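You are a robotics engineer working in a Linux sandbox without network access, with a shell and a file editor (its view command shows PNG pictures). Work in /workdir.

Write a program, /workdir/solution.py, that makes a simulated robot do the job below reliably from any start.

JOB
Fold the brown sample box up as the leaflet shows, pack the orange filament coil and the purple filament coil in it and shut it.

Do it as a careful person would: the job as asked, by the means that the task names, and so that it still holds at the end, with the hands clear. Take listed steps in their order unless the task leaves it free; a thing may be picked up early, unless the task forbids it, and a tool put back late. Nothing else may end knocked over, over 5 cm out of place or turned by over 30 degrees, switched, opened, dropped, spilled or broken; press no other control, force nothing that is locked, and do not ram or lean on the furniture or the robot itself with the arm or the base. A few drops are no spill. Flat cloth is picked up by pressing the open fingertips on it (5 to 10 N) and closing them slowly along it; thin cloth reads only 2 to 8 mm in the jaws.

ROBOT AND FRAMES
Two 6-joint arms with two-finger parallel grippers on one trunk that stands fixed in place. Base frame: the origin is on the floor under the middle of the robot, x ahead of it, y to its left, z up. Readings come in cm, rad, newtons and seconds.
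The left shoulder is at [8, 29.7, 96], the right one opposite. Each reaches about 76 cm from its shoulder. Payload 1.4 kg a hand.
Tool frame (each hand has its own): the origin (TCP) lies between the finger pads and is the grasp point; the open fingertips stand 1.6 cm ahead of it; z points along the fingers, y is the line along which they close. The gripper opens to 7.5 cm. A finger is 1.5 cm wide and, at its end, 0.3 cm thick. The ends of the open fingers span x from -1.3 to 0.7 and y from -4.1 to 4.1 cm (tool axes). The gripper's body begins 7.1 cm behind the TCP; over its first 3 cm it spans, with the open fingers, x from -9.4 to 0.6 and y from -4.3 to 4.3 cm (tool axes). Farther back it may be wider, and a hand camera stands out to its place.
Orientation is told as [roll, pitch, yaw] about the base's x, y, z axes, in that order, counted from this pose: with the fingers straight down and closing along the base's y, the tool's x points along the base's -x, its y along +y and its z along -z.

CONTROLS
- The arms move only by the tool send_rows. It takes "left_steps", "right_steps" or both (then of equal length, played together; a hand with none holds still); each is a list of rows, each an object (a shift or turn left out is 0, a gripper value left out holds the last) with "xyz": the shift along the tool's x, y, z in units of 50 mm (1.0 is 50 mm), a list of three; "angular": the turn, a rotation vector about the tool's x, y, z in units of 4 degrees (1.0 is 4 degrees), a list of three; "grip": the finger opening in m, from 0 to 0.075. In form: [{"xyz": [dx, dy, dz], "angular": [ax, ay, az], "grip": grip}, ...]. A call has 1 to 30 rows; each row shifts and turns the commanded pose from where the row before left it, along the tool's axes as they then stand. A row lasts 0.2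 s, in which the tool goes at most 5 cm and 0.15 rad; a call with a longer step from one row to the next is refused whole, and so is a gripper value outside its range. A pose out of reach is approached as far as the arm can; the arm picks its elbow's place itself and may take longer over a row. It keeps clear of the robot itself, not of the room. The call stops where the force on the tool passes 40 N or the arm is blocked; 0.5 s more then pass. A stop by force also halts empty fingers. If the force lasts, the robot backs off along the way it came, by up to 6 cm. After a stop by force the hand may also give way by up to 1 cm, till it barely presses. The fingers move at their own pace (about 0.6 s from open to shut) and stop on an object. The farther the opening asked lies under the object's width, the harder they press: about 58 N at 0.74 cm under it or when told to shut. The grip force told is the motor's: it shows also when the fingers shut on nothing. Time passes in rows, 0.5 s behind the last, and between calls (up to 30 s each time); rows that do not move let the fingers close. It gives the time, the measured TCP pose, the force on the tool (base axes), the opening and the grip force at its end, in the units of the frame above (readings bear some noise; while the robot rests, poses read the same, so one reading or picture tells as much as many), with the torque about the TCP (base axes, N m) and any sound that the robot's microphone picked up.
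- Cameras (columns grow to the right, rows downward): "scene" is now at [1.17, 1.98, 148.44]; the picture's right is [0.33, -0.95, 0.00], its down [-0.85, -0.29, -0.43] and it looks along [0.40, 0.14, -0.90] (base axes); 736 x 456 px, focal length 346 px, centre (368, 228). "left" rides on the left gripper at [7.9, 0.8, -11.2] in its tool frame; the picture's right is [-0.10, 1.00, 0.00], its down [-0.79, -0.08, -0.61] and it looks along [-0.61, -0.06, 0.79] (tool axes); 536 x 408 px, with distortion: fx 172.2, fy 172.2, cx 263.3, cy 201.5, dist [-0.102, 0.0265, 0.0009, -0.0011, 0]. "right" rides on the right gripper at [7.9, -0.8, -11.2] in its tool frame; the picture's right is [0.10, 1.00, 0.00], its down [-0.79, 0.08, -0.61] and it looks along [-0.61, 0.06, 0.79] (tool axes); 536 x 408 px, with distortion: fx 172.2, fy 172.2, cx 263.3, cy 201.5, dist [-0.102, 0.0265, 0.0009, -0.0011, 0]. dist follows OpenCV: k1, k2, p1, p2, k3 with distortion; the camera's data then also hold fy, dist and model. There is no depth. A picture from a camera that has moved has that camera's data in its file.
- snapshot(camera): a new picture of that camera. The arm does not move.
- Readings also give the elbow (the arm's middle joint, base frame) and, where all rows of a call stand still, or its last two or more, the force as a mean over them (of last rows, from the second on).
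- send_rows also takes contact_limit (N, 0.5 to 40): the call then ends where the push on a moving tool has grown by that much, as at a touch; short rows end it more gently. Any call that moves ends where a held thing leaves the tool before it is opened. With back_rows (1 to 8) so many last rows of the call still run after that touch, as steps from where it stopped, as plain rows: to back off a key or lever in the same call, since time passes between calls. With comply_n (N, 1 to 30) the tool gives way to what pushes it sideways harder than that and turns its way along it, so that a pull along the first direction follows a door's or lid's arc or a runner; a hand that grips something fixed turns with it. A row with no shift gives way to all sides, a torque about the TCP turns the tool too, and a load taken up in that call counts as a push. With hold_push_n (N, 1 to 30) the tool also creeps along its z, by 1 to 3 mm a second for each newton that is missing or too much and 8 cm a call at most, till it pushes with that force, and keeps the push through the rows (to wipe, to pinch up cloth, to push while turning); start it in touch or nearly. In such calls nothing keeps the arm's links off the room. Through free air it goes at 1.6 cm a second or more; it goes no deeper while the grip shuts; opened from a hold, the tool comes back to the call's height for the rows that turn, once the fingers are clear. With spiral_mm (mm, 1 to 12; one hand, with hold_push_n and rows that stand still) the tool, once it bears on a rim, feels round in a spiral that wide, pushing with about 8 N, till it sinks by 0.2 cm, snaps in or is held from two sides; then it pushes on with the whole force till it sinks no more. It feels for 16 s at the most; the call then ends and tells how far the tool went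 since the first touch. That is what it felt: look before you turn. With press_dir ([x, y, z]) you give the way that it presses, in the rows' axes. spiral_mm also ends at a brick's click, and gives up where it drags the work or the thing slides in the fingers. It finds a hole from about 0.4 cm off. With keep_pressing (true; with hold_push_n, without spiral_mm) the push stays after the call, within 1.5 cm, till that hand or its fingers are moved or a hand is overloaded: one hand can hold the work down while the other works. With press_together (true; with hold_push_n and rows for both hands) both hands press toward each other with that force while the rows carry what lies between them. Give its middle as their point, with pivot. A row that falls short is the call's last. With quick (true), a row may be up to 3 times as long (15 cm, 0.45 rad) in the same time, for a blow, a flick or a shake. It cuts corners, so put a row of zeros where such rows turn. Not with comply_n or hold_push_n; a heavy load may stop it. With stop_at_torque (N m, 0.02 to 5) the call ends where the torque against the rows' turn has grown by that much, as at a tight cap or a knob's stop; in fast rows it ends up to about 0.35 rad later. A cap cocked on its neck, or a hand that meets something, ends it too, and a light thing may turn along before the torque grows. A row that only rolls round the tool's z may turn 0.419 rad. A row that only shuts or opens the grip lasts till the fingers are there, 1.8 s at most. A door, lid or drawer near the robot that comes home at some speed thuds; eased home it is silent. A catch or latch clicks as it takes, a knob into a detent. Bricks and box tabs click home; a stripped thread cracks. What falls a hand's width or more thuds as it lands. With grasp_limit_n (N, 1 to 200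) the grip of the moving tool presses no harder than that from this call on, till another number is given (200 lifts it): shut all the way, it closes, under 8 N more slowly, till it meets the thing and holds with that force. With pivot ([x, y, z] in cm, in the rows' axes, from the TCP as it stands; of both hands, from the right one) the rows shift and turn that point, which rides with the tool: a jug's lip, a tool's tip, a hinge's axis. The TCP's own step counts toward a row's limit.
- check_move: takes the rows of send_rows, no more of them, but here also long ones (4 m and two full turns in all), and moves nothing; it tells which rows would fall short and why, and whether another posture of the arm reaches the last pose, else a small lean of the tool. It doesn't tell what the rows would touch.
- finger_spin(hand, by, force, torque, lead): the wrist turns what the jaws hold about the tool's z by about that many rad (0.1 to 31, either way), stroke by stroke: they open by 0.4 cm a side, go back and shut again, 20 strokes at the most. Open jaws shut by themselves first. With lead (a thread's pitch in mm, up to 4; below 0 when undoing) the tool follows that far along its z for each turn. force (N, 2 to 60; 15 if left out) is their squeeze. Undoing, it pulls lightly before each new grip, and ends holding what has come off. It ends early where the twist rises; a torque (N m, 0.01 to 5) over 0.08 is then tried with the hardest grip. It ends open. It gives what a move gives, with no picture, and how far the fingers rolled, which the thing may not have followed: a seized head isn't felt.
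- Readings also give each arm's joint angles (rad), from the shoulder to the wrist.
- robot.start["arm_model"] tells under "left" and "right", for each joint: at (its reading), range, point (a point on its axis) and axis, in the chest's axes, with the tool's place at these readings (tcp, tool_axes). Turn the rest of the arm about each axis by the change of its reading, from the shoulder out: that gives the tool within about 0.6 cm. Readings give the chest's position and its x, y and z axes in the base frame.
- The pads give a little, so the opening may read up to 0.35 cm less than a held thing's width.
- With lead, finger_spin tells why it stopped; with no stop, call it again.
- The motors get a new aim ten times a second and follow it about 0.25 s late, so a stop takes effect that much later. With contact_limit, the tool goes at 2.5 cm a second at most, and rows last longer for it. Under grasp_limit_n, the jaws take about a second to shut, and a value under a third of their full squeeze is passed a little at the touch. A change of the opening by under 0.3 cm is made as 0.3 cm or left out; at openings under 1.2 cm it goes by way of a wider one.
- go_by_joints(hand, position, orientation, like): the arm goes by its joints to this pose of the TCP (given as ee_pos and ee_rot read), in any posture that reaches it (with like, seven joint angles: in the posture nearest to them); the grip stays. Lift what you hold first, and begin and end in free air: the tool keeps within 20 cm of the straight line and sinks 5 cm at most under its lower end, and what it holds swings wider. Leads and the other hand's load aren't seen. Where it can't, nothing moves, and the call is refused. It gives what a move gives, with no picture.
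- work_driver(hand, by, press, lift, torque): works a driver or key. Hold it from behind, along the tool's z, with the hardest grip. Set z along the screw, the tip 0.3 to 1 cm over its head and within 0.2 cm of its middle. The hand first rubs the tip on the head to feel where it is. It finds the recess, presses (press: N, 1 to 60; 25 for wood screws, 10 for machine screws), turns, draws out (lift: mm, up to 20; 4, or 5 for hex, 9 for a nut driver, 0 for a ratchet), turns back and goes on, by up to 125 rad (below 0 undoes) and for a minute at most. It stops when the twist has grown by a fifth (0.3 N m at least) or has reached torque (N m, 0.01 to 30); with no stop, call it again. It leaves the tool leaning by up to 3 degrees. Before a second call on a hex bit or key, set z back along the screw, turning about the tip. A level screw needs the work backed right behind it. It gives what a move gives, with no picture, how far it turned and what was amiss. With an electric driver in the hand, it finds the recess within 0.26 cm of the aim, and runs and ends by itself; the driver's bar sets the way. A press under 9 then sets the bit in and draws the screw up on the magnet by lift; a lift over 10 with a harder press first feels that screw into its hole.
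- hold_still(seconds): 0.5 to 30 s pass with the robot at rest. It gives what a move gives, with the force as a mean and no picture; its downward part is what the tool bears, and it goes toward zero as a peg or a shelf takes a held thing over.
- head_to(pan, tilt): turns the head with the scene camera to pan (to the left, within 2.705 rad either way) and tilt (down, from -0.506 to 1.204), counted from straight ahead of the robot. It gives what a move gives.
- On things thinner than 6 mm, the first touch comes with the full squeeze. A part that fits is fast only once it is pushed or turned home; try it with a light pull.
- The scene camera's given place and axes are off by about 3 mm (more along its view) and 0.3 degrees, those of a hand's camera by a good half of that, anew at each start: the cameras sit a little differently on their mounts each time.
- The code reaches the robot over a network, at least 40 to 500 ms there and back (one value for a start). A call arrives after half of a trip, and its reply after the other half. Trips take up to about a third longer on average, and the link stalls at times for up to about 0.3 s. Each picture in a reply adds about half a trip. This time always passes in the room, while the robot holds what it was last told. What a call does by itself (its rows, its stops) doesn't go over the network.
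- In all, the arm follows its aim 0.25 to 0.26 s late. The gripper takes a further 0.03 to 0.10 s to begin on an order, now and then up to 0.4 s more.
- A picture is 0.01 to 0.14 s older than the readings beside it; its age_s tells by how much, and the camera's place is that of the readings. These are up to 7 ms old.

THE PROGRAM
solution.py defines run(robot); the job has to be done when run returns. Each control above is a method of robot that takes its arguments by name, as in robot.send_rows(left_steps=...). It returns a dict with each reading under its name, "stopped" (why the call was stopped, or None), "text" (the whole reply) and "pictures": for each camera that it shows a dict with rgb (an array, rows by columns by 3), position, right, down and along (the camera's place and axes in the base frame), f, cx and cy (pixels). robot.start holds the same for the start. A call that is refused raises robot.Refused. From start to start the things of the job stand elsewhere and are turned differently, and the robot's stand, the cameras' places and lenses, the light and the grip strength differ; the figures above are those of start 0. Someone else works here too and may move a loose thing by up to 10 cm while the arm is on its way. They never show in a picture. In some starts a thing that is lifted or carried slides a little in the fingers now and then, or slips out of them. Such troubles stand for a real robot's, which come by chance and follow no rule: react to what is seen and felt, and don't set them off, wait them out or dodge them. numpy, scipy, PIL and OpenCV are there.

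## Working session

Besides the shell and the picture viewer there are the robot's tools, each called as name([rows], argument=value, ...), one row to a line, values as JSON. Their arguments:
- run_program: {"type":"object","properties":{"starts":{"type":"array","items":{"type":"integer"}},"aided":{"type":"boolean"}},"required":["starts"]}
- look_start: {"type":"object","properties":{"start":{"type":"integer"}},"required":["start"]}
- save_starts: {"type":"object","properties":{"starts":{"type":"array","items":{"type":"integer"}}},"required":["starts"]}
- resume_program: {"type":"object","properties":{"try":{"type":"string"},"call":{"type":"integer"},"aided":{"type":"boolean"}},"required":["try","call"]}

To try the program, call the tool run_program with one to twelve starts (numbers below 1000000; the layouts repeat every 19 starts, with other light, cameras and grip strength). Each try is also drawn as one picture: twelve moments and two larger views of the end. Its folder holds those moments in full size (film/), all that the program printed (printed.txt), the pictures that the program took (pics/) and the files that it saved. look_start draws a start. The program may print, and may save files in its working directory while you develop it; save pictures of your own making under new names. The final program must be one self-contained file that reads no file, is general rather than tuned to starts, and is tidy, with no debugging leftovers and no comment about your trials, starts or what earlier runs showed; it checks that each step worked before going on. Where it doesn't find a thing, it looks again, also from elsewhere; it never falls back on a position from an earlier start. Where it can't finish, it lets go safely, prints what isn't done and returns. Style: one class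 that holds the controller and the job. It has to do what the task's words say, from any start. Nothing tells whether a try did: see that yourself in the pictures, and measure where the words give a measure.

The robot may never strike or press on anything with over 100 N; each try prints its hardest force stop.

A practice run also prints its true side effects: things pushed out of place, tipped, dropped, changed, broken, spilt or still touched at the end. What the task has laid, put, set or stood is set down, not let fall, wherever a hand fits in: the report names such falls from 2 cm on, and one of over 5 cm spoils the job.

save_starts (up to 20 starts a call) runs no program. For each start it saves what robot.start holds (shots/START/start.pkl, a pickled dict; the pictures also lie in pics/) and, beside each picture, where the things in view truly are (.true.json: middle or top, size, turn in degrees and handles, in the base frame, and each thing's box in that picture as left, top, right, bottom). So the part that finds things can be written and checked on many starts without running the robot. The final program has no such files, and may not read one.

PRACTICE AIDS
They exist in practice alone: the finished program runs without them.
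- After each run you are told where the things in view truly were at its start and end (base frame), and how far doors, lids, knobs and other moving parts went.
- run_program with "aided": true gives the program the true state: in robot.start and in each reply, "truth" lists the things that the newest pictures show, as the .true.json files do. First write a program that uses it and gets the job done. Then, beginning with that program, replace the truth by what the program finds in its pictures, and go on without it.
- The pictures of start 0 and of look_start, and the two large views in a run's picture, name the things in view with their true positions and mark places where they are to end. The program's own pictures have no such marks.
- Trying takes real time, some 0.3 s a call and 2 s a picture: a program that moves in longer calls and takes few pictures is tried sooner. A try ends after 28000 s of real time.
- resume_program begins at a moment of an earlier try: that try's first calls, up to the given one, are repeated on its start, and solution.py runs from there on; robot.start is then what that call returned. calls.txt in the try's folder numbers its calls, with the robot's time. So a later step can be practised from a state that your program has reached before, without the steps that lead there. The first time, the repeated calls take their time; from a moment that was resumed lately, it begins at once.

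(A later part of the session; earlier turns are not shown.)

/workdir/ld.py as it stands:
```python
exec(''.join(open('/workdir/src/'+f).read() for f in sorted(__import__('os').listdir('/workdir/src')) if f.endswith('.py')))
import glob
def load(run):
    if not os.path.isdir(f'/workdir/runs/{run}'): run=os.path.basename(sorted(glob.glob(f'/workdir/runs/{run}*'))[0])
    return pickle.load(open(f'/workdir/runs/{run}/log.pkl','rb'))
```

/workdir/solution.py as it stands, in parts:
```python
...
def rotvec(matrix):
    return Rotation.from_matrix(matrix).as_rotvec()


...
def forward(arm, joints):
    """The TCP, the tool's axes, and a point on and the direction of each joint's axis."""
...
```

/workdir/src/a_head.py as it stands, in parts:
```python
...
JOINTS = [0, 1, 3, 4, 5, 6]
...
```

```bash
cd /workdir; cat src/c_job.py; cat src/dev.py; cat exp.py
```

```text
    def look(self, camera="left"):
        return self.see(camera)

    # ---- raising a panel from the table ----

    def jaws(self, name, inner, roll, gap, grip=None, press=0.0, step=None, even=False):
        """The jaws across a crease: the inner fingertip so far out and up from it, the outer one raised by roll."""
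        crease = CREASES[name]
        outward = np.append(polar(1, crease.bearing), 0)
        aside = -np.sign(lean(crease.yaw)[:, 1] @ outward) * gap / 2
        point = self.at(np.append(crease.place, inner[1]) + inner[0] * outward, lean(crease.yaw, crease.bearing, roll),
                        gap if grip is None else grip, aside, (0, 0, -press), step)
        return point._replace(aside=0.0) if even else point

    def most_roll(self, name, inner, gap):
        joints = self.aim["left"]
        for roll in range(15, CREASES[name].roll + 1, 5):
            joints, miss = self.solve("left", *self.jaws(name, inner, roll + 2, gap)[:2], joints)
            if miss > 0.3:
                return max(roll - 5, 15)
        return roll

    def review(self, name, angle, spread, shift=0.4):
        """Look at a panel that has just been let go."""
        if self.unsure["left"]:
            self.anchor("left")
        self.expect(name, angle, spread)
        self.loosen(shift, 2 * shift)
        self.look()

    def pry(self, name, press):
        """Pinch the panel between its crease and its edge and roll the hand, so that it stays up a little."""
        out, up = polar(CREASES[name].width, self.fold(name))
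        gap, most = min(out + 1.9, 7.5), min(self.most_roll(name, (0, CARD), out), 45)
        inner, level = out + 0.55 - gap, -2.3
        landed = self.jaws(name, (inner, CARD), level, gap, press=11, even=True)
        self.move(left=[self.jaws(name, (inner, 1.4 + up), level, gap), self.jaws(name, (inner, CARD), level, gap, step=0.7),
                        landed] + [landed._replace(grip=grip, step=99) for grip in steps(gap, out - 0.2, 0.45)])
        self.tips('pinched')
        if not self.unsure["left"]:
            self.move(left=[self.jaws(name, (-0.3, CARD), roll, out + 0.1, out - (0.5 if roll < 24 else 0.8),
                                      min(press, 11 + 2 * (roll + 3)), 99)
                            for roll in np.r_[level + 1, steps(level + 1, 16, 3.2), steps(16, most, 5)]])
            self.tips('rolled')
        else:
            most = 0
        self.move(left=[self.jaws(name, (-0.3, 0.6), most, 7.5), self.jaws(name, (-0.5, 4), 0.7 * most, 7.5),
                        self.jaws(name, (-1, 5.5), -2, 7.5)])
        self.review(name, self.fold(name) + 10, 8)

    def clamp(self, name):
        """Shut the jaws on the raised panel's edge, which stands it upright; gives the radius of the fingertips."""
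        width, start = CREASES[name].width, self.fold(name)
        out, up = polar(width, start)
        depth = min(up - 0.1, 2.4)
        path = [self.jaws(name, (out - 6, up + 1.5), 0, 7.5), self.jaws(name, (out - 6, up - depth + 0.3), 0, 7.5, step=1)]
        for angle in np.arange(start, 89, 8):
            edge, gap = polar(width, angle), depth / np.tan(np.radians(angle)) + CARD
            gap = min(gap, out + CARD)
            path.append(self.jaws(name, (edge[0] + 0.15 - gap, edge[1] - depth + 0.15), 0, gap, press=3, step=99))
        path.append(self.jaws(name, (-0.15, width - depth + 0.15), 0, CARD, 0, 3))
        self.move(left=path)
        self.tips('clamped')
        return width - depth

    def clamped(self, name, radius, angle, grip=0.0):
        return self.jaws(name, polar(radius, angle) + polar(CARD / 2, angle + 90) + [0, CARD / 2], angle - 90, CARD, grip, 3, 99)

    def bend(self, name, radius, angle):
        """Lay the clamped panel over as far as the wrist can follow, and let it go where it comes to rest."""
        angle = min(angle, 90 + self.most_roll(name, polar(radius, 135), CARD))
        self.move(left=[self.clamped(name, radius, a) for a in steps(90, angle, 5)])
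        self.tips('clamp rolled')
        self.now = self.robot.hold_still(seconds=2)
        rest = 0.6 * angle - 5
        out, up = polar(CREASES[name].width, rest)
        self.move(left=[self.clamped(name, radius, a) for a in steps(angle, min(rest + 10, 90), 7)]
                  + [self.jaws(name, (out - 5, up - 1.5), 0, 7.5, step=1), self.jaws(name, (out - 5, up + 1.5), 0, 7.5)])
        self.review(name, rest, 10, 0.7)

    def press_over(self, name, angle, seconds=2, press=22):
        """With one fingertip holding the box down behind the crease, lay the panel over with the other."""
        width, start = CREASES[name].width, self.fold(name)
        out, up = polar(width, start)
        behind = min(6.7 - out, width + 0.8)
        roll = min(self.most_roll(name, (-behind, CARD), 4), 35)
        radius = min(behind * np.sin(np.radians(roll)), width - 1.2)

        def pressing(angle):
            span = polar(radius, angle) + polar(CARD / 2, angle - 90) + [behind, -0.3]
            return self.jaws(name, (-behind, 0.45), np.degrees(np.arctan2(span[1], span[0])), np.hypot(*span),
                             press=press, step=99, even=True)

        path = [self.jaws(name, (-behind, up + 1.5), 2, 7.5), self.jaws(name, (-behind, CARD), 2, 7.5, step=1.2),
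                self.jaws(name, (-behind, CARD), 2, 7.5, press=press)]
        shut = behind * np.cos(np.radians(roll)) + CARD
        path += [self.jaws(name, (-behind, CARD + 0.15 * part), 2 + part * (roll - 2), 7.5 + part ** 2 * (shut - 7.5),
                           press=press, step=99) for part in steps(0, 1, 0.11)]
        self.move(left=path)
        self.tips(f'anchored behind {behind:.1f} roll {roll} radius {radius:.1f}')
        self.move(left=[pressing(a) for a in steps(90 + roll, angle, 5)])
        self.tips('pressed')
        self.now = self.robot.hold_still(seconds=seconds)
        rest = 0.6 * angle - 4
        out, up = polar(width, rest)
        self.move(left=[self.jaws(name, (-behind, CARD), 15, 7.5, press=15, step=1),
                        self.jaws(name, (-behind, CARD), 2, 7.5, step=1), self.jaws(name, (-behind, up + 1.5), 2, 7.5)])
        self.review(name, rest - 4, 10, 0.7)

    def carry(self, hand, place):
        """Slide the box, which that hand holds, to this x, y and yaw."""
        tip, rotation = self.local(self.aimed(hand)[0]), yawed(-self.state[2]) @ self.aimed(hand)[1]
        self.state[BOX] = place
        self.move(1.5, **{hand: [self.at(tip + rotation[:, 2] * TIP, rotation)]})
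        self.loosen(0.5, 1.5)

    def raise_panel(self, name, rest, place=None):
        self.swing(left=self.jaws(name, (-1, 9), -2, 7.5))
        self.move(left=[self.jaws(name, (-1, 4), -2, 7.5)])
        self.look()
        for attempt in range(12):
            if self.fold(name) > rest - 4:
                break
            if self.fold(name) < 22:
                self.pry(name, 17)
            elif self.fold(name) < 48:
                radius = self.clamp(name)
                if place is not None:
                    self.carry("left", place)
                self.bend(name, radius, 130)
            else:
                self.press_over(name, min((rest + 4) / 0.6 + 10, 178))
        self.move(left=[self.jaws(name, (-3, 9), 0, 7.5)])

    # ---- the ears ----

    def on_ear(self, ear, angle, height, grip, press=0.0, step=None):
        """The jaws across an ear that stands at this angle, the fingertips so far up its side wall."""
        _, side, end = ear
        rotation, shift = panel_frames({("side", side): self.fold(("side", side)) + self.BIAS, ear: angle})[ear]
        x, z = np.array([0, side * end, 0]), np.array([-side, 0, 0])
        tip = rotation @ [side * (7.65 + height), end * (7.82 + (3.4 if side < 0 else 4.4)), 0] + shift
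        tool = np.array([x, np.cross(z, x), z]).T @ about([0, 1, 0], -self.EAR_PITCH * (side > 0))
        return self.at(tip, rotation @ tool, grip, 0.0, (0, 0, -press), step)

    def fold_ear(self, hand, ear, angle, press):
        start, height = self.fold(ear), self.HEIGHT
        self.swing(**{hand: self.on_ear(ear, start, 9, 3.5)})
        self.see(hand)
        self.move(**{hand: [self.on_ear(ear, start, 6.5, 3.5), self.on_ear(ear, start, height, 3.5, step=1),
                            self.on_ear(ear, start, height, 0.3), self.on_ear(ear, start, height, 0, 4)]})
        path = [self.on_ear(ear, a, height, 0, np.interp(a, [0, 70], [4, press]), 99) for a in steps(start, angle, 6)]
        for k in range(0, len(path), 5 if ear[1] > 0 else 99):
            self.move(**{hand: path[k:k + (5 if ear[1] > 0 else 99)]})
        self.now = self.robot.hold_still(seconds=2)
        rest = 0.6 * angle - 5
        self.move(**{hand: [self.on_ear(ear, a, height, 0, press, 99) for a in steps(angle, rest, 7)]})
        self.move(**{hand: [self.on_ear(ear, rest, height, 3)]})
        self.move(**{hand: [self.on_ear(ear, rest, 9, 3)]})
        self.expect(ear, rest - 5, 8)
        self.expect(("side", ear[1]), self.fold(("side", ear[1])), 3)
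        self.loosen(0.7, 3)
        self.see(hand)

    def shift_box(self, place):
        """Take the box by the top of a side wall and slide it to this x, y and yaw."""
        name = ("side", 1 if self.state[0] + place[0] < 72 else -1)
        out, up = polar(5.8, self.fold(name))

        def across(out, up, grip, step=None):
            return self.at((name[1] * (7.65 + out), 1.5, up), lean(-90), grip, step=step)

        self.swing(left=across(out, 9, 4))
        self.see("left")
        self.move(left=[across(out, 6.5, 4), across(out - 0.3, 4.2, 4, 1.2), across(0.2, 4.2, 0.3), across(0, 4.2, 0)])
        self.carry("left", place)
        self.move(left=[across(0.3, 4.2, 3.5), across(0.8, 9, 4)])
        self.loosen(0.5, 1.5)
        self.see("left")

    # ---- the front wall ----

    def hold_floor(self):
        rotation = lean(0, -90, 25)
        self.swing(left=self.at((-2.5, 4, 10), rotation, 0))
        self.see("left")
        self.move(left=[self.at((-2.5, 0.5, 2), rotation), self.at((-2.5, 0, CARD), rotation, step=1),
                        self.at((-2.5, 0, CARD), rotation, push=(0, 0, -22))])

    def leave_floor(self):
        rotation = lean(0, -90, 25)
        self.move(left=[self.at((-2.5, 0, CARD), rotation), self.at((-2.5, 4, 10), rotation)])

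    def on_inner(self, front, roll, radius, grip, lift=0.0, step=None):
        """The jaws across the inner wall, which stands on the front wall's end and leans by roll towards the lid."""
        out, up = polar(6.49, front) + polar(radius, 90 + roll)
        return self.at((-1, -8.15 - out, CARD / 2 + up), lean(0, -90, roll) @ about([0, 1, 0], self.PITCH), grip,
                       0.0, (0, 0, lift), step)

    def lift_front(self):
        """Lift the front wall by the inner wall, so that it stays up a little."""
        lean_now = self.fold("inner") - 90
        self.move(right=[self.on_inner(0, lean_now, 7.5, 4.5), self.on_inner(0, lean_now, 3.6, 4.5, step=1.2),
                         self.on_inner(0, -13, 3.6, 0.3), self.on_inner(0, -10, 3.6, 0)])
        self.tips('clamped','right')
        self.move(right=[self.on_inner(a, 0.4 * a - 10, 3.6, 0, 3, 99) for a in steps(0, 50, 4)])
        self.now = self.robot.hold_still(seconds=1.5)
        self.move(right=[self.on_inner(a, 0.4 * a - 14, 3.6, 0, 0, 99) for a in steps(50, 26, 6)]
                  + [self.on_inner(24, -8, 3.6, 4.5), self.on_inner(24, -8, 8, 4.5)])

    def straddle(self, outer, span, grip=None, push=(0, 0), step=None):
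        """One fingertip outside the front wall at (v, w), the other so far from it towards the lid and up."""
        gap = np.hypot(*span)
        return self.at((-1, *outer), lean(0, 90, np.degrees(np.arctan2(span[1], span[0]))),
                       gap if grip is None else grip, -gap / 2, (0, *push), step)

    def lock_front(self):
        self.swing(right=self.straddle((-20, 9), polar(3.5, 55)))
        self.move(right=[self.straddle((-20, 2.3), polar(3.5, 55))])
        for outer, gap, push in (((-14.3, 2.3), 4.5, 1), ((-12.5, 3), 5.5, 2), ((-10.3, 4), 6, 2), ((-8.5, 4.6), 6, 2)):
            self.move(right=[self.straddle(outer, polar(gap, 55), None, (push, 0), 0.8)])
        for inner, radius, push in ((-25, 4, (2, 0)), (0, 3.6, (1, -1)), (20, 3.6, (0, -3)), (40, 3.7, (0, -6)), (55, 3.8, (0, -8)),
                                    (70, 3.8, (0, -6)), (90, 3.6, (0, -2))):
            over = np.interp(inner, [45, 90], [0, 90])
            tip = [-8.15, 5.96] + polar(0.68, 90 - over) + polar(radius, -inner) + polar(CARD / 2, 90 - inner)
            outer = np.array([-8.5, min(tip[1], 4.6)])
            self.move(right=[self.straddle(outer, tip - outer, None, push, 0.5)])
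        self.move(right=[self.straddle((-8.35, 2.3), (1, 0), 0)])
        self.now = self.robot.hold_still(seconds=1)
        self.p(self.now['right_finger_gap'], self.now['right_grip_force'], self.truth_text())
        self.move(right=[self.straddle((-9.3, 2.3), (3, 0)), self.straddle((-9.3, 9), (3, 0))])


# ================= development harness =================
import pickle, time, sys, os, traceback
np.set_printoptions(precision=2, suppress=True, linewidth=220)
TN={'front wall':'front','wall top':'top','inner wall':'inner','back wall':'back','lid':'lid','lid flap':'flap','left side':('side',-1),'right side':('side',1),'left lid wing':('wing',-1),'right lid wing':('wing',1),'left back ear':('ear',-1,1),'right back ear':('ear',1,1),'left front ear':('ear',-1,-1),'right front ear':('ear',1,-1)}
def short(n):
    if isinstance(n,str): return n
    return {'side':'S','wing':'W','ear':'E'}[n[0]]+'nf'[n[1]>0]+('FB'[n[2]>0] if len(n)>2 else '')
def vec(v,n=1): return '('+','.join('0' if abs(x)<.5*10.**-n else f'{x:.{n}f}' for x in v)+')'
def true_box(truth):
    now={t['name']:t for t in truth}
    if 'brown sample box' not in now: return None
    b=now['brown sample box']; c=np.array(b['centre']); num=0
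    for nm,p in(('lid',None),('front wall',(0,-8.15)),('back wall',(0,8.15)),('left side',(-7.65,0)),('right side',(7.65,0))):
        t=now.get('brown sample box '+nm)
        if t and p: d=np.array(t['pivot'])-c; num+=complex(d[0],d[1])*complex(p[0],-p[1])
    yaw=np.degrees(np.angle(num)) if abs(num)>100 else b['yaw']
    return np.array([c[0],c[1],yaw]),b['tilt'],c[2]
RESUME=None
START=int((re.findall(r'start(\d+)',os.getcwd()) or [0])[-1])
class Spy:
    def __init__(s,robot,dev): s._r=robot; s._d=dev; s.start=robot.start; s.Refused=robot.Refused
    def __getattr__(s,name):
        def call(**kw):
            d=s._d
            if name=='snapshot': d.mark()
            r=getattr(s._r,name)(**kw); d.got(name,kw,r); return r
        return call
class Dev(BoxPacker):
    verbose=True; use_truth=False
    def __init__(s,robot):
        s.log=[]; s.T={}; s.tb=None; s.n=0; s.out=open('trace.txt','w',buffering=1); s.fits=[]; s.seen_now=set()
        spy=Spy(robot,s)
        if RESUME:
            log=pickle.load(open(f'/workdir/runs/{RESUME[0]}/log.pkl','rb')); spy.start={**log[0]['reply'],**robot.start}; spy.start['chest position']=log[0]['reply']['chest position']
        BoxPacker.__init__(s,spy); s.got('start',{},spy.start); s.n=0
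        if RESUME: s.restore(log,RESUME[1]); s.p('RESUMED',RESUME,'ee diff',[vec(np.subtract(robot.start[h+'_ee_pos'],s.now[h+'_ee_pos']),2) for h in HANDS if h+'_ee_pos' in robot.start]); s.got('start',{},robot.start)
    def mark(s): pass
    def got(s,name,kw,r):
        if name not in('snapshot','check_move','start'): s.n+=1
        elif name=='snapshot': s.n+=1
        s.log.append(dict(call=name,n=s.n,kw=kw,reply=r,state=s.state.copy(),cov=s.cov.copy(),aim=dict(s.aim),sent=dict(s.sent),lead=dict(s.lead),grip=dict(s.grip),push=dict(s.push),bias=dict(s.bias),extra={k:pickle.loads(pickle.dumps(getattr(s,k))) for k in getattr(s,'KEEP',()) if hasattr(s,k)}))
        if 'truth' in r:
            s.seen_now=set()
            for t in r['truth']:
                k=TN.get(t['name'][17:],t['name']); s.T[k]=t; s.seen_now.add(k)
            s.tb=true_box(r['truth']) or s.tb
        for l in r.get('text','').split('\n'):
            if l and not l.startswith(('left_','right_','left joints','right joints','clock','chest','head','taken','stops so far')): s.p('   TEXT',l.replace('out of reach, approached as far as the arm can','OOR').replace('the commanded pose is now the measured one','CMD=MEAS')[:260])
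    def p(s,*a): print(*a,file=s.out)
    def truth_text(s):
        if s.tb is None: return ''
        return ' '.join(f"{short(k)}={s.T[k]['now']:.0f}{'' if k in s.seen_now else '?'}" for k in NAMES if k in s.T and abs(s.T[k]['now'])>2.5)+f" | box{vec(s.tb[0])}"+(f" tilt{s.tb[1]}" if s.tb[1] else '')
    def play(s,plans,**kw):
        miss=max(r.miss for rows in plans.values() for r in rows)
        ok=BoxPacker.play(s,plans,**kw)
        t=f"#{s.n} t={s.now['clock']:.0f} "
        for h in plans:
            p,R=s.aimed(h); F=np.array(s.now[h+'_contact_force'])@yawed(s.state[2]); a=plans[h][-1].aside; q=s.local(p+R@[0,a,TIP])
            t+=f"{h[0].upper()}{vec(q)} d{vec(s.tip(h,a)-q)} F{vec(F,0)} g{s.now[h+'_finger_gap']:.1f} "
        s.p(t+(f'MISS {miss:.1f} ' if miss>.3 else '')+s.truth_text()); return ok
    def track(s,name,cam,*a,**k):
        t0=time.process_time(); before=s.state.copy(); s.fit=None; sh=BoxPacker.track(s,name,cam,*a,**k)
        s.p(f"#{s.n} see {name} share {sh:.2f} ({time.process_time()-t0:.1f}s) est",' '.join(f"{short(k)}={a:.0f}" for k,a in zip(NAMES,s.state[FOLDS]) if abs(a)>1.5),vec(s.state[:3]),'TRUE',s.truth_text())
        if s.fit is not None: cv2.imwrite(f'fit_{s.n:03d}_{name}.jpg',draw_fit(s.fit),[1,92])
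        return sh
    def take_truth(s,folds=True):
        s.state[BOX]=s.tb[0]; s.cov[BOX,:]=0; s.cov[:,BOX]=0; s.cov[BOX,BOX]=np.diag([.05,.05,.3])**2
        for k in NAMES:
            if folds and k in s.seen_now: s.expect(k,s.T[k]['now'],.5)
    def look(s,*a,**k):
        r=BoxPacker.look(s,*a,**k)
        if s.use_truth: s.take_truth()
        return r
    def tips(s,tag,hand='left'):
        g=s.now[hand+'_finger_gap']; sh=0; s.p('     ',tag,vec(s.tip(hand,-g/2)-sh),vec(s.tip(hand,g/2)-sh),'grip',s.now[hand+'_grip_force'],'T',vec(np.array(s.now[hand+'_wrist_torque'])@yawed(s.state[2]),2))
    def probe(s,tag,hand='left'):
        """true tool pose by one picture, estimate untouched"""
        keep=s.state.copy(),s.cov.copy(); s.loosen(.5,1); s.cov[ERRORS[hand],:]=0; s.cov[:,ERRORS[hand]]=0
        cam=s.picture(hand); model=s.corrected(hand,cam,np.r_[s.state,np.zeros(6)])[0]; p,R=s.pose(hand)
        sh=BoxPacker.track(s,hand,cam,8); c=s.fit[0]; D=c.axes@model.axes.T; R2=D@R; p2=c.position+D@(p-model.position)
        st=s.state; s.state=s.fit[1][:SIZE]; g=s.now[hand+'_finger_gap']
        tips=[s.local(p2+R2@[0,a*g/2,TIP]) for a in(-1,1)]; Y=yawed(s.state[2])
        s.state,s.cov=keep
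        s.p(f"      probe {tag} sh {sh:.2f} rot-model{vec(np.degrees(rotvec(D))@Y)} rot-aim{vec(np.degrees(rotvec(R2@s.aimed(hand)[1].T))@Y)} tips{vec(tips[0],2)}{vec(tips[1],2)} grip {s.now[hand+'_grip_force']} T{vec(np.array(s.now[hand+'_wrist_torque'])@Y,2)}")
    def restore(s,log,n):
        i=max(i for i,e in enumerate(log) if e['n']==n); e=log[min(i+1,len(log)-1)]
        s.arms=log[0]['arms']; s.state,s.cov=e['state'],e['cov']; e=log[i]; s.aim,s.sent,s.lead,s.grip,s.push,s.bias=e['aim'],e['sent'],e['lead'],e['grip'],e['push'],e['bias']
        for k,v in e['extra'].items(): setattr(s,k,v)
        for e in log[:i+1]:
            if 'clock' in e['reply']: s.now=e['reply']
            for t in e['reply'].get('truth',[]): s.T[TN.get(t['name'][17:],t['name'])]=t
        s.n=n; s.log=[dict(e,reply={**e['reply'],'pictures':{}}) for e in log[:i+1]]; s.tb=true_box(list(s.T.values()))
    def save(s):
        s.log[0]['arms']=s.arms; pickle.dump(s.log,open('log.pkl','wb'))
def draw_fit(fit,sc=1.5):
    cam,state,e,off,w=fit
    im=cv2.resize(cam.rgb[...,::-1],None,fx=sc,fy=sc,interpolation=cv2.INTER_CUBIC)
    for p,n,o,k in zip(e.pixel,e.normal,off,w):
        cv2.circle(im,tuple(((p+.5)*sc).astype(int).tolist()),1,(0,255,0) if k>.4 else (0,0,255),-1)
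    return im
def run(robot):
    d=Dev(robot)
    try: experiment(d)
    except Exception: d.p(traceback.format_exc()); print('EXCEPTION')
    finally: d.save()
def calib(d):
    for k in range(2):
        d.swing(left=d.at((-3,12+3*k,10-4*k),lean(-10-40*k,-30,15+20*k),0)); d.see('left')
def experiment(d):
    d.BIAS,d.EAR_PITCH,d.HEIGHT={12:(0,0,3.7),31:(0,20,3.7),50:(5,0,4.2),69:(5,20,3.9)}[START]
    d.take_truth(); d.swing(right=d.at((-8,-45,22),lean(0),0)); calib(d)
    d.raise_panel(('side',-1),90,(38,16,0))
    d.raise_panel(('side',1),90)
    d.raise_panel('inner',60)
    for ear in (('ear',1,1),('ear',-1,1),('ear',-1,-1)): d.fold_ear('left',ear,148,9)
    d.shift_box((38,7,0))
    d.swing(left=d.at((0,16,14),lean(0),0))
    for k in range(2):
        d.swing(right=d.at((-3,-18-3*k,12-3*k),lean(30+30*k,60,10+15*k),7.5)); d.see('right')
    d.fold_ear('right',('ear',1,-1),148,9)
    d.PITCH=-12
    d.swing(right=d.on_inner(0,-20,10,4.5)); d.see('right')
    d.hold_floor(); d.lift_front()
    d.expect('front',24,6); d.expect('inner',62,6); d.see('right')
    d.lock_front(); d.leave_floor()
    d.see('right'); d.see('scene')
```

```bash
cd /workdir; ls runs | tail -30; ls runs/022_start69 runs/022_start69/film | head -80; cat tr.py; ls v | tail -30
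```

```text
011_start12
011_start16
011_start18
012_start113
012_start18
012_start37
012_start56
012_start75
012_start94
013_start94
014_start18
014_start37
015_start12
015_start18
015_start37
016_start12
016_start37
017_start12
017_start16
017_start18
017_start37
018_start18
019_start18
020_start12
020_start18
021_start12
022_start12
022_start31
022_start50
022_start69
runs/022_start69:
calls.txt
film
film.png
fit_005_left.jpg
fit_007_left.jpg
fit_010_left.jpg
fit_014_left.jpg
fit_018_left.jpg
fit_025_left.jpg
fit_030_left.jpg
fit_035_left.jpg
fit_040_left.jpg
fit_045_left.jpg
fit_050_left.jpg
fit_055_left.jpg
fit_060_left.jpg
fit_065_left.jpg
fit_070_left.jpg
fit_074_left.jpg
fit_078_left.jpg
fit_082_left.jpg
fit_086_left.jpg
fit_090_left.jpg
fit_094_left.jpg
fit_098_left.jpg
fit_103_left.jpg
fit_108_left.jpg
fit_113_left.jpg
fit_118_left.jpg
fit_123_left.jpg
fit_128_left.jpg
fit_132_left.jpg
fit_136_left.jpg
fit_140_left.jpg
fit_145_left.jpg
fit_149_left.jpg
fit_160_left.jpg
fit_162_left.jpg
fit_169_left.jpg
fit_171_left.jpg
fit_178_left.jpg
fit_180_left.jpg
fit_184_left.jpg
fit_187_right.jpg
fit_189_right.jpg
fit_191_right.jpg
fit_202_right.jpg
fit_204_right.jpg
fit_206_left.jpg
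fit_212_right.jpg
fit_230_right.jpg
fit_231_scene.jpg
log.pkl
pics
printed.txt
solution.py
trace.txt

runs/022_start69/film:
00_0s.png
01_29s.png
02_55s.png
03_83s.png
04_111s.png
05_147s.png
06_187s.png
07_237s.png
08_295s.png
09_377s.png
10_469s.png
11_533s.png
import sys,re,glob
# tr.py run from_call to_call [-s: keep see lines in full] ; prints only truth values that changed
run=sys.argv[1]; a=int(sys.argv[2]) if len(sys.argv)>2 else 0; b=int(sys.argv[3]) if len(sys.argv)>3 else 9999
flags=sys.argv[4] if len(sys.argv)>4 else ''
d=[p for p in sorted(glob.glob(f'/workdir/runs/{run}*')) if p.endswith(run)] or sorted(glob.glob(f'/workdir/runs/{run}*'))
last={}; box=None; n=0
for l in open(d[0]+'/trace.txt'):
    l=l.rstrip(); m=re.match(r'#(\d+)',l)
    if m: n=int(m[1])
    def vals(t): return {k:int(v) for k,v,q in re.findall(r'([A-Za-z]+)=(-?\d+)(\??)',t) if k!='t'}
    if '| box' in l:
        head,bx=l.split('| box'); 
        if 'TRUE' in head: head,tt=head.split('TRUE')
        else:
            mm=re.search(r' (?!t=)[A-Za-z]+=-?\d',head); tt=head[mm.start():] if mm else ''; head=head[:mm.start()] if mm else head
        tv=vals(tt); ch=' '.join(f'{k}={tv.get(k,0)}' for k in {**last,**tv} if abs(tv.get(k,0)-last.get(k,0))>2)
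        for k in {**last,**tv}:
            if abs(tv.get(k,0)-last.get(k,0))>2: last[k]=tv.get(k,0)
        p=[float(x) for x in re.findall(r'-?[\d.]+',bx)[:3]]; bt=''
        if box is None or max(abs(p[0]-box[0]),abs(p[1]-box[1]),abs(p[2]-box[2])/4)>.35 or 'tilt' in bx: box=p; bt=' box'+bx
        if ' see ' in head:
            ev=vals(head); e=[float(x) for x in re.findall(r'-?[\d.]+',head[head.rindex('('):])]
            sh=re.search(r'see (\w+) share ([\d.]+)',head)
            bad=' '.join(f'{k}:{ev.get(k,0)}/{tv.get(k,0)}' for k in {**ev,**tv} if abs(ev.get(k,0)-tv.get(k,0))>4)
            l=f'#{n} see {sh[1][0]} {sh[2]} err({e[0]-p[0]:.1f},{e[1]-p[1]:.1f},{e[2]-p[2]:.1f}) {bad} {ch}{bt}'
            if 's' in flags and not bad: continue
        else: l=re.sub(r' t=\d+','',head).rstrip()+' '+ch+bt
    elif l.startswith('      ') and 't' in flags: continue
    if a<=n<=b: print(l.strip()[:200])
a.png
b.png
c.png
m0.png
m1.png
```

View /workdir/start0/pics/000_scene.png

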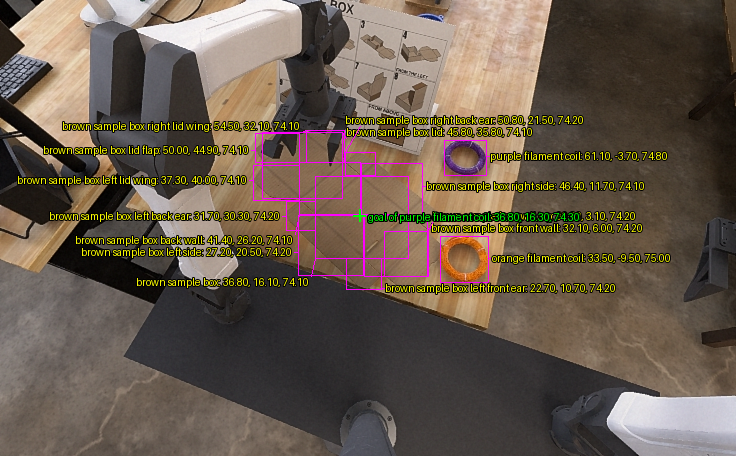

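View /workdir/runs/022_start69/film.png

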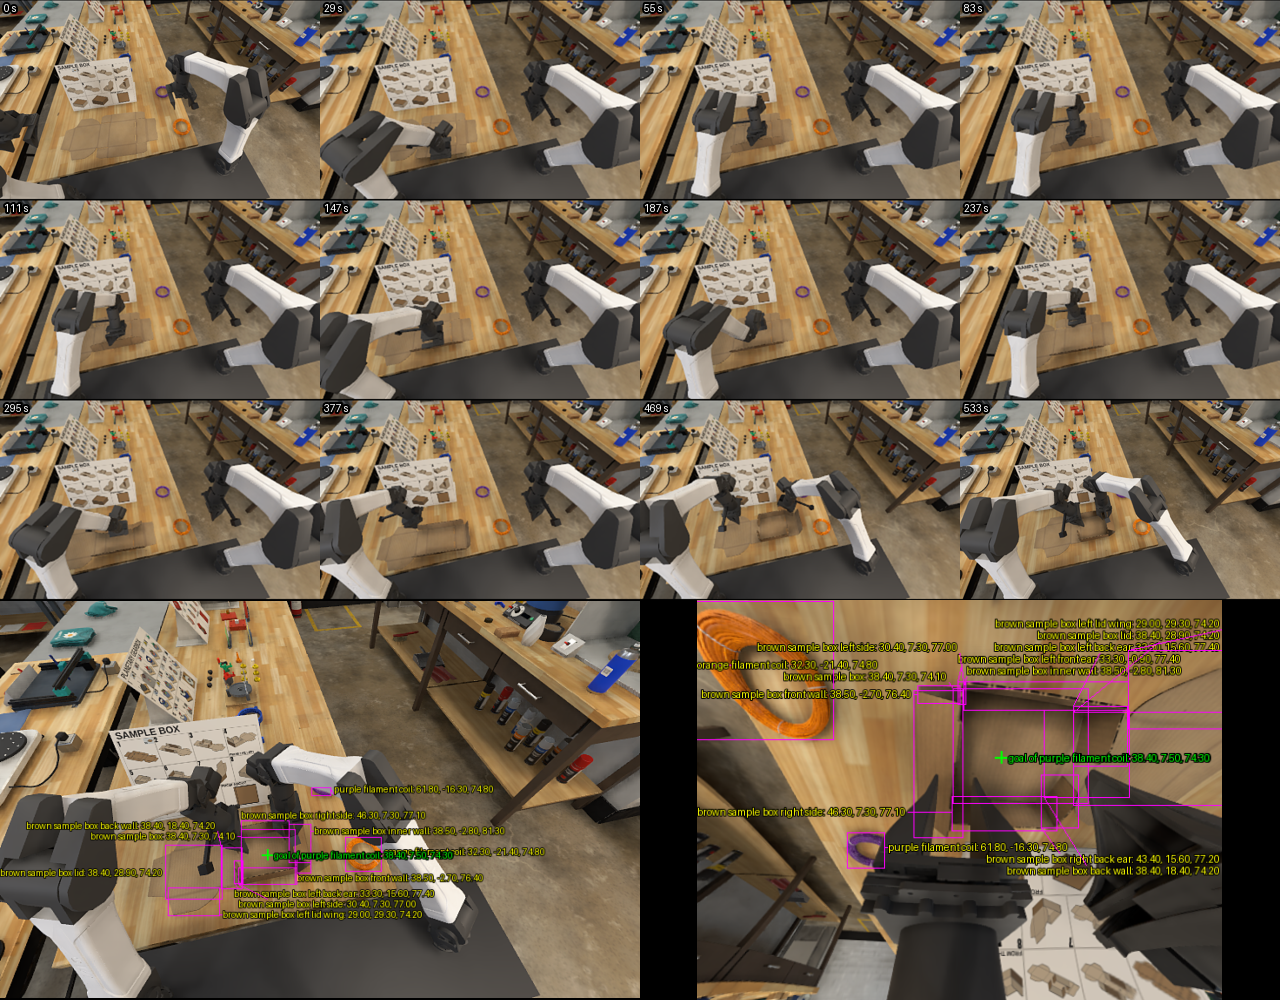

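```bash
cd /workdir; python3 tr.py 022_start69 180 240; python3 - <<'E'
import pickle,glob
from ld import *
log=load('022_start69')
for e in log[::-1]:
    if 'truth' in e['reply']:
        for t in e['reply']['truth']: print(t)
        break
E
```

```text
#180 see l 0.56 err(-0.1,0.2,0.1) EnF:78/83
#181 L(7.7,1.5,4.2) d(0.1,0.1,0) F(4,-2,4) g0.2 EnF=82 Sf=89
#182 L(7.6,1.5,4.2) d(-0.4,0.1,0.1) F(-6,4,1) g0.2  box(37.6,7.1,-0.2)
#183 L(8.4,1.5,9.0) d(-0.7,0.2,-0.6) F(-0,0,-3) g4.1 Sf=86
#184 see l 0.66 err(0.1,0.1,0.1)
#185 L(0,16.0,14.0) d(0.2,0,-0.3) F(6,-1,0) g0.0
#186 R(-3.1,-18.1,12.0) d(0.7,0.5,0) F(-6,-2,0) g7.5
#187 see r 0.71 err(0.0,0.0,0.1)
#188 R(-3.1,-21.1,9.0) d(0.9,0.5,0.2) F(5,3,0) g7.5
#189 see r 0.70 err(0.0,0.0,0.1)
#190 R(7.7,-12.2,9.2) d(0.5,0,0.5) F(-8,-4,-2) g3.5
#191 see r 0.59 err(0.0,0.0,0.1)
#192 R(7.6,-12.2,4.1) d(0.7,0.5,0.4) F(-1,0,6) g0.2 Sf=90 EfF=0 box(38.4,7.3,0) tilt1
#193 R(5.4,-11.6,4.0) d(1.0,0.6,0.6) F(5,2,5) g0.2 EfF=28 box(38.4,7.4,-0.2) tilt1
#194 R(3.8,-10.1,4.0) d(1.0,0.4,0.5) F(1,0,6) g0.2 EfF=57 box(38.5,7.4,-0.7) tilt1
#195 R(3.2,-7.9,4.0) d(0.9,0.2,0.5) F(-3,-3,7) g0.2 EfF=87
#196 R(3.8,-5.7,4.0) d(0.7,0.1,0.4) F(-3,-4,8) g0.2 EfF=116
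#197 R(5.3,-4.1,4.0) d(0.7,0.1,0.4) F(-6,-6,7) g0.2 EfF=146
#199 R(3.2,-8.3,4.0) d(1.1,0.4,0.5) F(2,4,7) g0.2 EfF=86
#200 R(3.2,-8.3,4.0) d(1.1,0.5,0.4) F(0,0,-2) g3.0 Sf=86 EfF=82
#201 R(3.2,-8.3,9.1) d(0.6,0.1,0) F(-1,-1,-3) g3.0
#202 see r 0.78 err(-0.3,-0.1,-0.7)
#203 R(-1.0,-18.2,9.5) d(0.9,0.3,0) F(4,2,-1) g4.5
#204 see r 0.78 err(-0.2,-0.2,-0.3)
#205 L(-2.6,4.1,10.0) d(-0.1,0.3,-0.2) F(1,1,2) g0.0
#206 see l 0.69 err(0.0,-0.1,-0.5)
#207 L(-2.5,0,0.3) d(-0.2,0.7,-0.2) F(-2,2,28) g0.0
#208 R(-1.0,-15.2,3.7) d(0.3,0.2,0.2) F(-5,-4,0) g0.2 inner=76
clamped (-0.7,-15.1,3.9) (-0.7,-14.9,4.0) grip 50.6 T (0.07,-0.05,0.16)
#209 R(-1.0,-11.7,8.7) d(0.3,0.5,0.2) F(-5,-5,-5) g0.2 inner=47 front=52
#211 R(-1.0,-15.2,10.7) d(0.7,0.5,0.4) F(-1,0,-2) g4.5 inner=61 front=25
#212 see r 0.68 err(0.0,-0.1,-0.3)
#213 R(-0.9,-19.1,10.3) d(1.0,0.1,0) F(0,1,3) g3.6
#214 R(-1.0,-20.0,2.3) d(0.6,0.3,0.2) F(0,-1,1) g3.6
#215 R(-1.0,-14.3,2.3) d(0.7,0.7,0.5) F(3,-2,-1) g4.5 inner=87 top=3 front=36
#216 R(-1.0,-12.5,3.0) d(0.4,0.6,0.2) F(0,-2,-4) g5.6 inner=91 front=43
#217 R(-1.0,-10.3,4.0) d(0.5,0.3,0) F(-1,-3,-3) g5.9 Sf=83 EfF=85 inner=74 top=0 front=66
#218 R(-1.0,-8.5,4.6) d(0.6,0.2,-0.1) F(-1,-3,-3) g5.9 EnF=89 EfF=89 inner=70 front=88
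#219 R(-1.0,-8.5,4.6) d(0.5,0.5,0.1) F(0,-2,-4) g5.6
#220 R(-1.0,-8.5,4.6) d(0.6,0.4,0.5) F(-6,-4,1) g4.6 inner=76
#221 R(-1.0,-8.5,4.6) d(0.6,0,0.3) F(-6,-6,1) g4.0 inner=100 top=5
#222 R(-1.0,-8.5,4.4) d(0.6,0.7,0.6) F(-6,-5,4) g3.5 EnF=95 EfF=96 inner=108 top=0 front=91
#223 R(-1.0,-8.5,3.6) d(0.8,0.6,0.6) F(0,-1,12) g2.9 EnF=90 EfF=90 inner=118 top=10
#224 R(-1.0,-8.5,2.9) d(0.8,0.6,1.3) F(5,3,12) g2.6 top=13
#225 R(-1.0,-8.5,2.4) d(0.9,0.9,1.9) F(2,3,7) g2.1 inner=122 top=17
#226 R(-1.0,-8.4,2.3) d(0.9,0.7,2.0) F(3,2,4) g1.9 top=22
1.39 39.4 Sn=86 Sf=86 inner=126 top=30
#228 R(-1.0,-9.3,9.0) d(0.6,0.3,0.3) F(0,0,-2) g3.0 Sn=83 EnF=83 EfF=85 inner=74 top=12 front=52
#229 L(-2.5,4.0,10.0) d(0.1,0.2,-0.2) F(-1,-1,-2) g0.0
#230 see r 0.54 err(0.0,-0.1,-0.5) front:25/51 inner:61/72 top:0/12
#231 see s 0.66 err(0.1,0.0,-0.3) front:25/51 inner:61/72 top:0/12
{'name': 'brown sample box', 'centre': [38.4, 7.3, 74.1], 'size': [15.3, 16.3, 0.3], 'yaw': 0.0, 'tilt': 0, 'foot_top_z': [74.0, 74.3]}
{'name': 'orange filament coil', 'centre': [32.3, -21.4, 74.8], 'size': [10.8, 10.8, 1.7], 'yaw': 78.0, 'tilt': 0, 'foot_top_z': [74.0, 75.7]}
{'name': 'brown sample box inside', 'top': [38.4, 7.5, 74.3], 'size': [12.6, 12.6], 'yaw': 0.0}
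{'name': 'purple filament coil', 'centre': [61.8, -16.3, 74.8], 'size': [10.8, 10.8, 1.7], 'yaw': -154.0, 'tilt': 0, 'foot_top_z': [74.0, 75.7]}
{'name': 'brown sample box inner wall', 'centre': [38.5, -2.8, 81.3], 'handles': [[38.5, -1.4, 82.8]], 'moves': 'turns', 'axis': [-1.0, 0.0, 0.0], 'pivot': [38.5, -4.8, 79.2], 'now': 72.0, 'shut_open': [90.0, 0.0]}
{'name': 'brown sample box wall top', 'centre': [38.5, -4.7, 79.0], 'moves': 'turns', 'axis': [-1.0, 0.0, 0.0], 'pivot': [38.5, -4.5, 78.6], 'now': 11.9, 'shut_open': [90.0, 0.0]}
{'name': 'brown sample box left front ear', 'centre': [33.3, -0.9, 77.4], 'handles': [[35.7, -1.2, 76.5]], 'moves': 'turns', 'axis': [-0.13, 0.0, 0.99], 'pivot': [30.4, -0.5, 77.1], 'now': 82.5, 'shut_open': [90.0, 0.0]}
{'name': 'brown sample box left back ear', 'centre': [33.3, 15.6, 77.4], 'handles': [[35.6, 16.0, 76.5]], 'moves': 'turns', 'axis': [0.13, 0.0, -0.99], 'pivot': [30.4, 15.1, 77.1], 'now': 79.7, 'shut_open': [90.0, 0.0]}
{'name': 'brown sample box front wall', 'centre': [38.5, -2.7, 76.4], 'moves': 'turns', 'axis': [-1.0, 0.0, 0.0], 'pivot': [38.5, -0.9, 74.1], 'now': 50.8, 'shut_open': [90.0, 0.0]}
{'name': 'brown sample box right front ear', 'centre': [43.4, -0.8, 77.2], 'handles': [[41.1, -1.0, 77.0]], 'moves': 'turns', 'axis': [-0.07, 0.0, -1.0], 'pivot': [46.3, -0.5, 77.1], 'now': 84.2, 'shut_open': [90.0, 0.0]}
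{'name': 'brown sample box left side', 'centre': [30.4, 7.3, 77.0], 'moves': 'turns', 'axis': [0.0, 1.0, 0.0], 'pivot': [30.8, 7.3, 74.1], 'now': 82.8, 'shut_open': [90.0, 0.0]}
{'name': 'brown sample box right back ear', 'centre': [43.4, 15.6, 77.2], 'handles': [[41.1, 15.9, 77.0]], 'moves': 'turns', 'axis': [0.07, 0.0, 1.0], 'pivot': [46.3, 15.1, 77.1], 'now': 81.0, 'shut_open': [90.0, 0.0]}
{'name': 'brown sample box back wall', 'centre': [38.4, 18.4, 74.2], 'moves': 'turns', 'axis': [1.0, 0.0, 0.0], 'pivot': [38.4, 15.5, 74.1], 'now': 0.0, 'shut_open': [90.0, 0.0]}
{'name': 'brown sample box right side', 'centre': [46.3, 7.3, 77.1], 'moves': 'turns', 'axis': [0.0, -1.0, 0.0], 'pivot': [46.1, 7.3, 74.1], 'now': 86.2, 'shut_open': [90.0, 0.0]}
{'name': 'brown sample box lid', 'centre': [38.4, 28.9, 74.2], 'moves': 'turns', 'axis': [1.0, 0.0, 0.0], 'pivot': [38.4, 21.3, 74.2], 'now': -0.0, 'shut_open': [90.0, 0.0]}
{'name': 'brown sample box left lid wing', 'centre': [29.0, 29.3, 74.2], 'handles': [[27.0, 30.7, 74.2]], 'moves': 'turns', 'axis': [0.0, 1.0, 0.0], 'pivot': [31.2, 28.9, 74.2], 'now': 0.3, 'shut_open': [90.0, 0.0]}
```

```bash
cd /workdir; cat ld.py; cat feas.py; python3 - <<'E'
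import pickle,glob,numpy as np
from ld import *
import solution as S
np.set_printoptions(precision=3,suppress=True,linewidth=200)
for run in ('022_start69','022_start31'):
    log=load(run); arms=log[0]['arms']
    for h in ('left','right'):
        for e in log[::30]+log[-45::6]:
            r=e['reply']
            if 'clock' not in r or e['call']!='send_rows' or h+'_steps' not in e['kw']: continue
            q=np.array(r[h+'_joint angles'])[S.JOINTS]; p,R=S.forward(arms[h],q)[:2]
            Rr=S.Rotation.from_euler('xyz',r[h+'_ee_rot']).as_matrix()@S.DOWN
            print(run,h,e['n'],p-r[h+'_ee_pos'],np.degrees(S.rotvec(R@Rr.T)),'q-aim',q-e['aim'][h],'lead',e['lead'][h])
E
```

```text
exec(''.join(open('/workdir/src/'+f).read() for f in sorted(__import__('os').listdir('/workdir/src')) if f.endswith('.py')))
import glob
def load(run):
    if not os.path.isdir(f'/workdir/runs/{run}'): run=os.path.basename(sorted(glob.glob(f'/workdir/runs/{run}*'))[0])
    return pickle.load(open(f'/workdir/runs/{run}/log.pkl','rb'))
exec(open('/workdir/ld.py').read())
class Fake:
    Refused=Exception
    def __init__(s,n=18): s.start=pickle.load(open(f'/workdir/shots/{n}/start.pkl','rb'))
def mk(n=18):
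    b=BoxPacker(Fake(n)); return b
def miss(b,h,wp,j=None):
    j=np.array([0,.6,1.2,1.0,1.57,0]) if j is None else j
    return b.solve(h,wp.position,wp.rotation,j)
if __name__=='__main__':
    b=mk(); print(b.arms['left'].limits.T, b.aim)
    for h in HANDS:
      for yaw in (-90,90):
        print(h,yaw,'max tilt toward -x with tips at w=3; rows y, cols x=26..50')
        for y in (-10,0,10,20,30,45):
            row=[]
            for x in range(26,52,4):
                b.state[:3]=x,y,0; best=-9; j=b.aim[h]
                for t in range(0,80,5):
                    j,m=miss(b,h,b.at((0,0,3),lean(yaw,180,t)),j)
                    if m<.3: best=t
                row.append(best)
            print(y,row)
022_start69 left 120 [ 0.007 -0.029  0.01 ] [ 0.031 -0.026 -0.036] q-aim [-0.007  0.028 -0.016 -0.056  0.028 -0.012] lead [-1.  1. -1.  1. -1. -1.]
022_start69 left 150 [-0.01  -0.014  0.006] [-0.062 -0.036 -0.092] q-aim [-0.004  0.011  0.001 -0.01  -0.002 -0.016] lead [-1.  1.  1. -1.  1. -1.]
022_start69 left 205 [ 0.016 -0.011  0.034] [-0.095  0.03   0.02 ] q-aim [-0.002 -0.001  0.005 -0.     0.009 -0.006] lead [ 1.  1.  1. -1. -1.  1.]
022_start69 left 229 [-0.026  0.009  0.005] [ 0.083  0.048 -0.034] q-aim [-0.007  0.011 -0.009  0.008 -0.002 -0.009] lead [-1. -1. -1.  1. -1. -1.]
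022_start69 right 193 [0.027 0.025 0.016] [ 0.018 -0.086  0.001] q-aim [-0.004  0.015 -0.048  0.018 -0.01  -0.025] lead [ 1. -1.  1. -1.  1.  1.]
022_start69 right 199 [ 0.019 -0.018  0.02 ] [ 0.05  -0.078 -0.006] q-aim [-0.004  0.01  -0.036  0.006  0.018  0.029] lead [-1. -1.  1. -1. -1. -1.]
022_start69 right 211 [-0.021 -0.026 -0.038] [-0.074  0.049  0.045] q-aim [-0.003  0.011 -0.029  0.002 -0.008  0.001] lead [-1. -1. -1.  1. -1. -1.]
022_start69 right 217 [-0.037  0.005  0.002] [-0.051 -0.067  0.048] q-aim [-0.003  0.019 -0.019 -0.014 -0.014  0.016] lead [ 1. -1. -1. -1.  1.  1.]
022_start69 right 223 [ 0.06  -0.009  0.026] [ 0.12   0.013 -0.058] q-aim [-0.006  0.014 -0.055  0.026 -0.009 -0.001] lead [ 0.595  1.     1.    -1.     1.     0.526]
022_start31 left 30 [ 0.018  0.028 -0.009] [ 0.03  -0.045 -0.019] q-aim [ 0.006 -0.003  0.    -0.015  0.001 -0.   ] lead [-1.  1. -1.  1. -1. -1.]
022_start31 left 60 [ 0.007 -0.    -0.019] [ 0.033 -0.027  0.03 ] q-aim [ 0.008  0.    -0.004 -0.014  0.007  0.005] lead [-1.  1. -1.  1. -1. -1.]
022_start31 left 90 [-0.076  0.013 -0.017] [0.015 0.126 0.006] q-aim [ 0.001  0.     0.001 -0.002 -0.005 -0.004] lead [-1. -1. -1.  1. -1. -1.]
022_start31 left 120 [-0.035  0.006 -0.027] [-0.066 -0.024  0.012] q-aim [-0.001  0.015 -0.018  0.001 -0.005 -0.003] lead [-1. -1. -1.  1. -1. -1.]
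022_start31 left 180 [-0.039  0.002 -0.033] [-0.016  0.091  0.006] q-aim [ 0.004 -0.003  0.014 -0.025  0.018 -0.003] lead [-1. -1.  1. -1.  1.  1.]
022_start31 left 212 [ 0.01  -0.003 -0.007] [ 0.019 -0.049 -0.006] q-aim [-0.001 -0.005  0.011 -0.011  0.013  0.001] lead [ 1.  1.  1. -1. -1.  1.]
022_start31 left 236 [-0.029 -0.004  0.001] [ 0.008 -0.074 -0.043] q-aim [ 0.001  0.008  0.004 -0.005 -0.023 -0.003] lead [-1. -1. -1.  1. -1. -1.]
022_start31 right 210 [-0.     0.027 -0.023] [-0.023 -0.041 -0.039] q-aim [-0.001  0.014 -0.01  -0.003  0.007 -0.009] lead [-1. -1.  1. -1. -1. -1.]
022_start31 right 200 [-0.013 -0.07   0.03 ] [-0.02   0.028 -0.06 ] q-aim [-0.001  0.    -0.005 -0.004 -0.008 -0.035] lead [ 1. -1.  1. -1.  1.  1.]
022_start31 right 206 [ 0.053 -0.01   0.019] [-0.052 -0.002 -0.071] q-aim [ 0.005  0.012 -0.007 -0.075  0.035  0.02 ] lead [-1. -1.  1. -1. -1. -1.]
022_start31 right 218 [-0.014  0.018 -0.042] [-0.034 -0.019  0.069] q-aim [-0.002  0.005 -0.014  0.001 -0.006 -0.011] lead [-1. -1. -1.  1. -1. -1.]
022_start31 right 224 [-0.017  0.018  0.01 ] [ 0.035 -0.038 -0.023] q-aim [-0.013  0.012  0.009 -0.005 -0.    -0.021] lead [ 1. -1. -1. -1.  1.  1.]
022_start31 right 230 [ 0.001 -0.001 -0.003] [-0.043  0.018  0.007] q-aim [ 0.007  0.012 -0.035 -0.012 -0.028  0.023] lead [ 0.622  1.     1.    -1.     1.     0.554]
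```

```bash
cd /workdir; python3 - <<'E'
from ld import *
np.set_printoptions(precision=3,suppress=True,linewidth=200)
for run in ('022_start69','022_start31','022_start12','022_start50'):
    log=load(run); arms=log[0]['arms']
    for h in ('left','right'):
        E=[];L=[];P=[]
        for i,e in enumerate(log[:-1]):
            r=e['reply']
            if e['call']=='send_rows' and h+'_steps' in e['kw'] and log[i+1]['call']=='snapshot' and not r['stopped'] and 'as far as' not in r['text']:
                q=np.array(r[h+'_joint angles'])[JOINTS]
                E.append(q-e['aim'][h]); L.append(e['lead'][h]); P.append(forward(arms[h],q)[0]-forward(arms[h],e['aim'][h])[0])
        if len(E)<3: continue
        E=np.array(E);L=np.array(L);P=np.array(P)
        fit=[np.linalg.lstsq(np.vstack([np.c_[np.ones(len(E)),L[:,j]],.5*np.eye(2)]),np.r_[E[:,j],0,0],rcond=None)[0] for j in range(6)]
        fit=np.array(fit); res=E-fit[:,0]-L*fit[:,1]
        print(run,h,len(E),'off',fit[:,0],'lead',fit[:,1],'res',res.std(0),'P',P.mean(0),P.std(0))
E
```

```text
022_start69 left 41 off [-0.003  0.001  0.002 -0.001 -0.002 -0.003] lead [ 0.002 -0.002  0.    -0.006  0.002  0.002] res [0.003 0.006 0.006 0.011 0.006 0.008] P [ 0.05   0.07  -0.099] [0.331 0.186 0.165]
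022_start69 right 6 off [-0.004  0.013 -0.025 -0.    -0.004 -0.003] lead [-0.001 -0.002  0.002  0.009 -0.001 -0.008] res [0.004 0.004 0.003 0.007 0.008 0.006] P [0.717 0.29  0.189] [0.16  0.196 0.198]
022_start31 left 42 off [ 0.001  0.002  0.     0.    -0.001  0.001] lead [ 0.002 -0.001  0.002 -0.003  0.003  0.003] res [0.003 0.007 0.01  0.011 0.006 0.007] P [-0.004 -0.042 -0.064] [0.255 0.201 0.139]
022_start31 right 6 off [ 0.004  0.004 -0.007  0.002 -0.001 -0.001] lead [ 0.003 -0.003  0.     0.003  0.001  0.001] res [0.003 0.003 0.004 0.004 0.005 0.007] P [ 0.028  0.148 -0.019] [0.227 0.148 0.212]
022_start12 left 38 off [ 0.    -0.002  0.004 -0.    -0.     0.001] lead [ 0.001 -0.004  0.002 -0.001  0.003  0.003] res [0.003 0.005 0.007 0.011 0.005 0.008] P [-0.063  0.025 -0.039] [0.308 0.197 0.168]
022_start12 right 6 off [-0.003  0.018 -0.016 -0.012 -0.011 -0.002] lead [ 0.001 -0.007  0.013 -0.01   0.001 -0.011] res [0.002 0.018 0.028 0.034 0.004 0.004] P [ 0.421  0.354 -0.366] [0.771 0.482 0.287]
022_start50 left 40 off [ 0.003 -0.001  0.002 -0.    -0.001  0.003] lead [ 0.001  0.     0.001 -0.003  0.003  0.003] res [0.003 0.007 0.009 0.011 0.006 0.008] P [-0.053 -0.095 -0.01 ] [0.24  0.17  0.187]
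022_start50 right 6 off [-0.005  0.019 -0.025  0.    -0.008 -0.001] lead [-0.001 -0.002  0.005  0.01   0.    -0.004] res [0.002 0.005 0.019 0.014 0.004 0.007] P [ 0.553  0.236 -0.021] [0.081 0.081 0.24 ]
```

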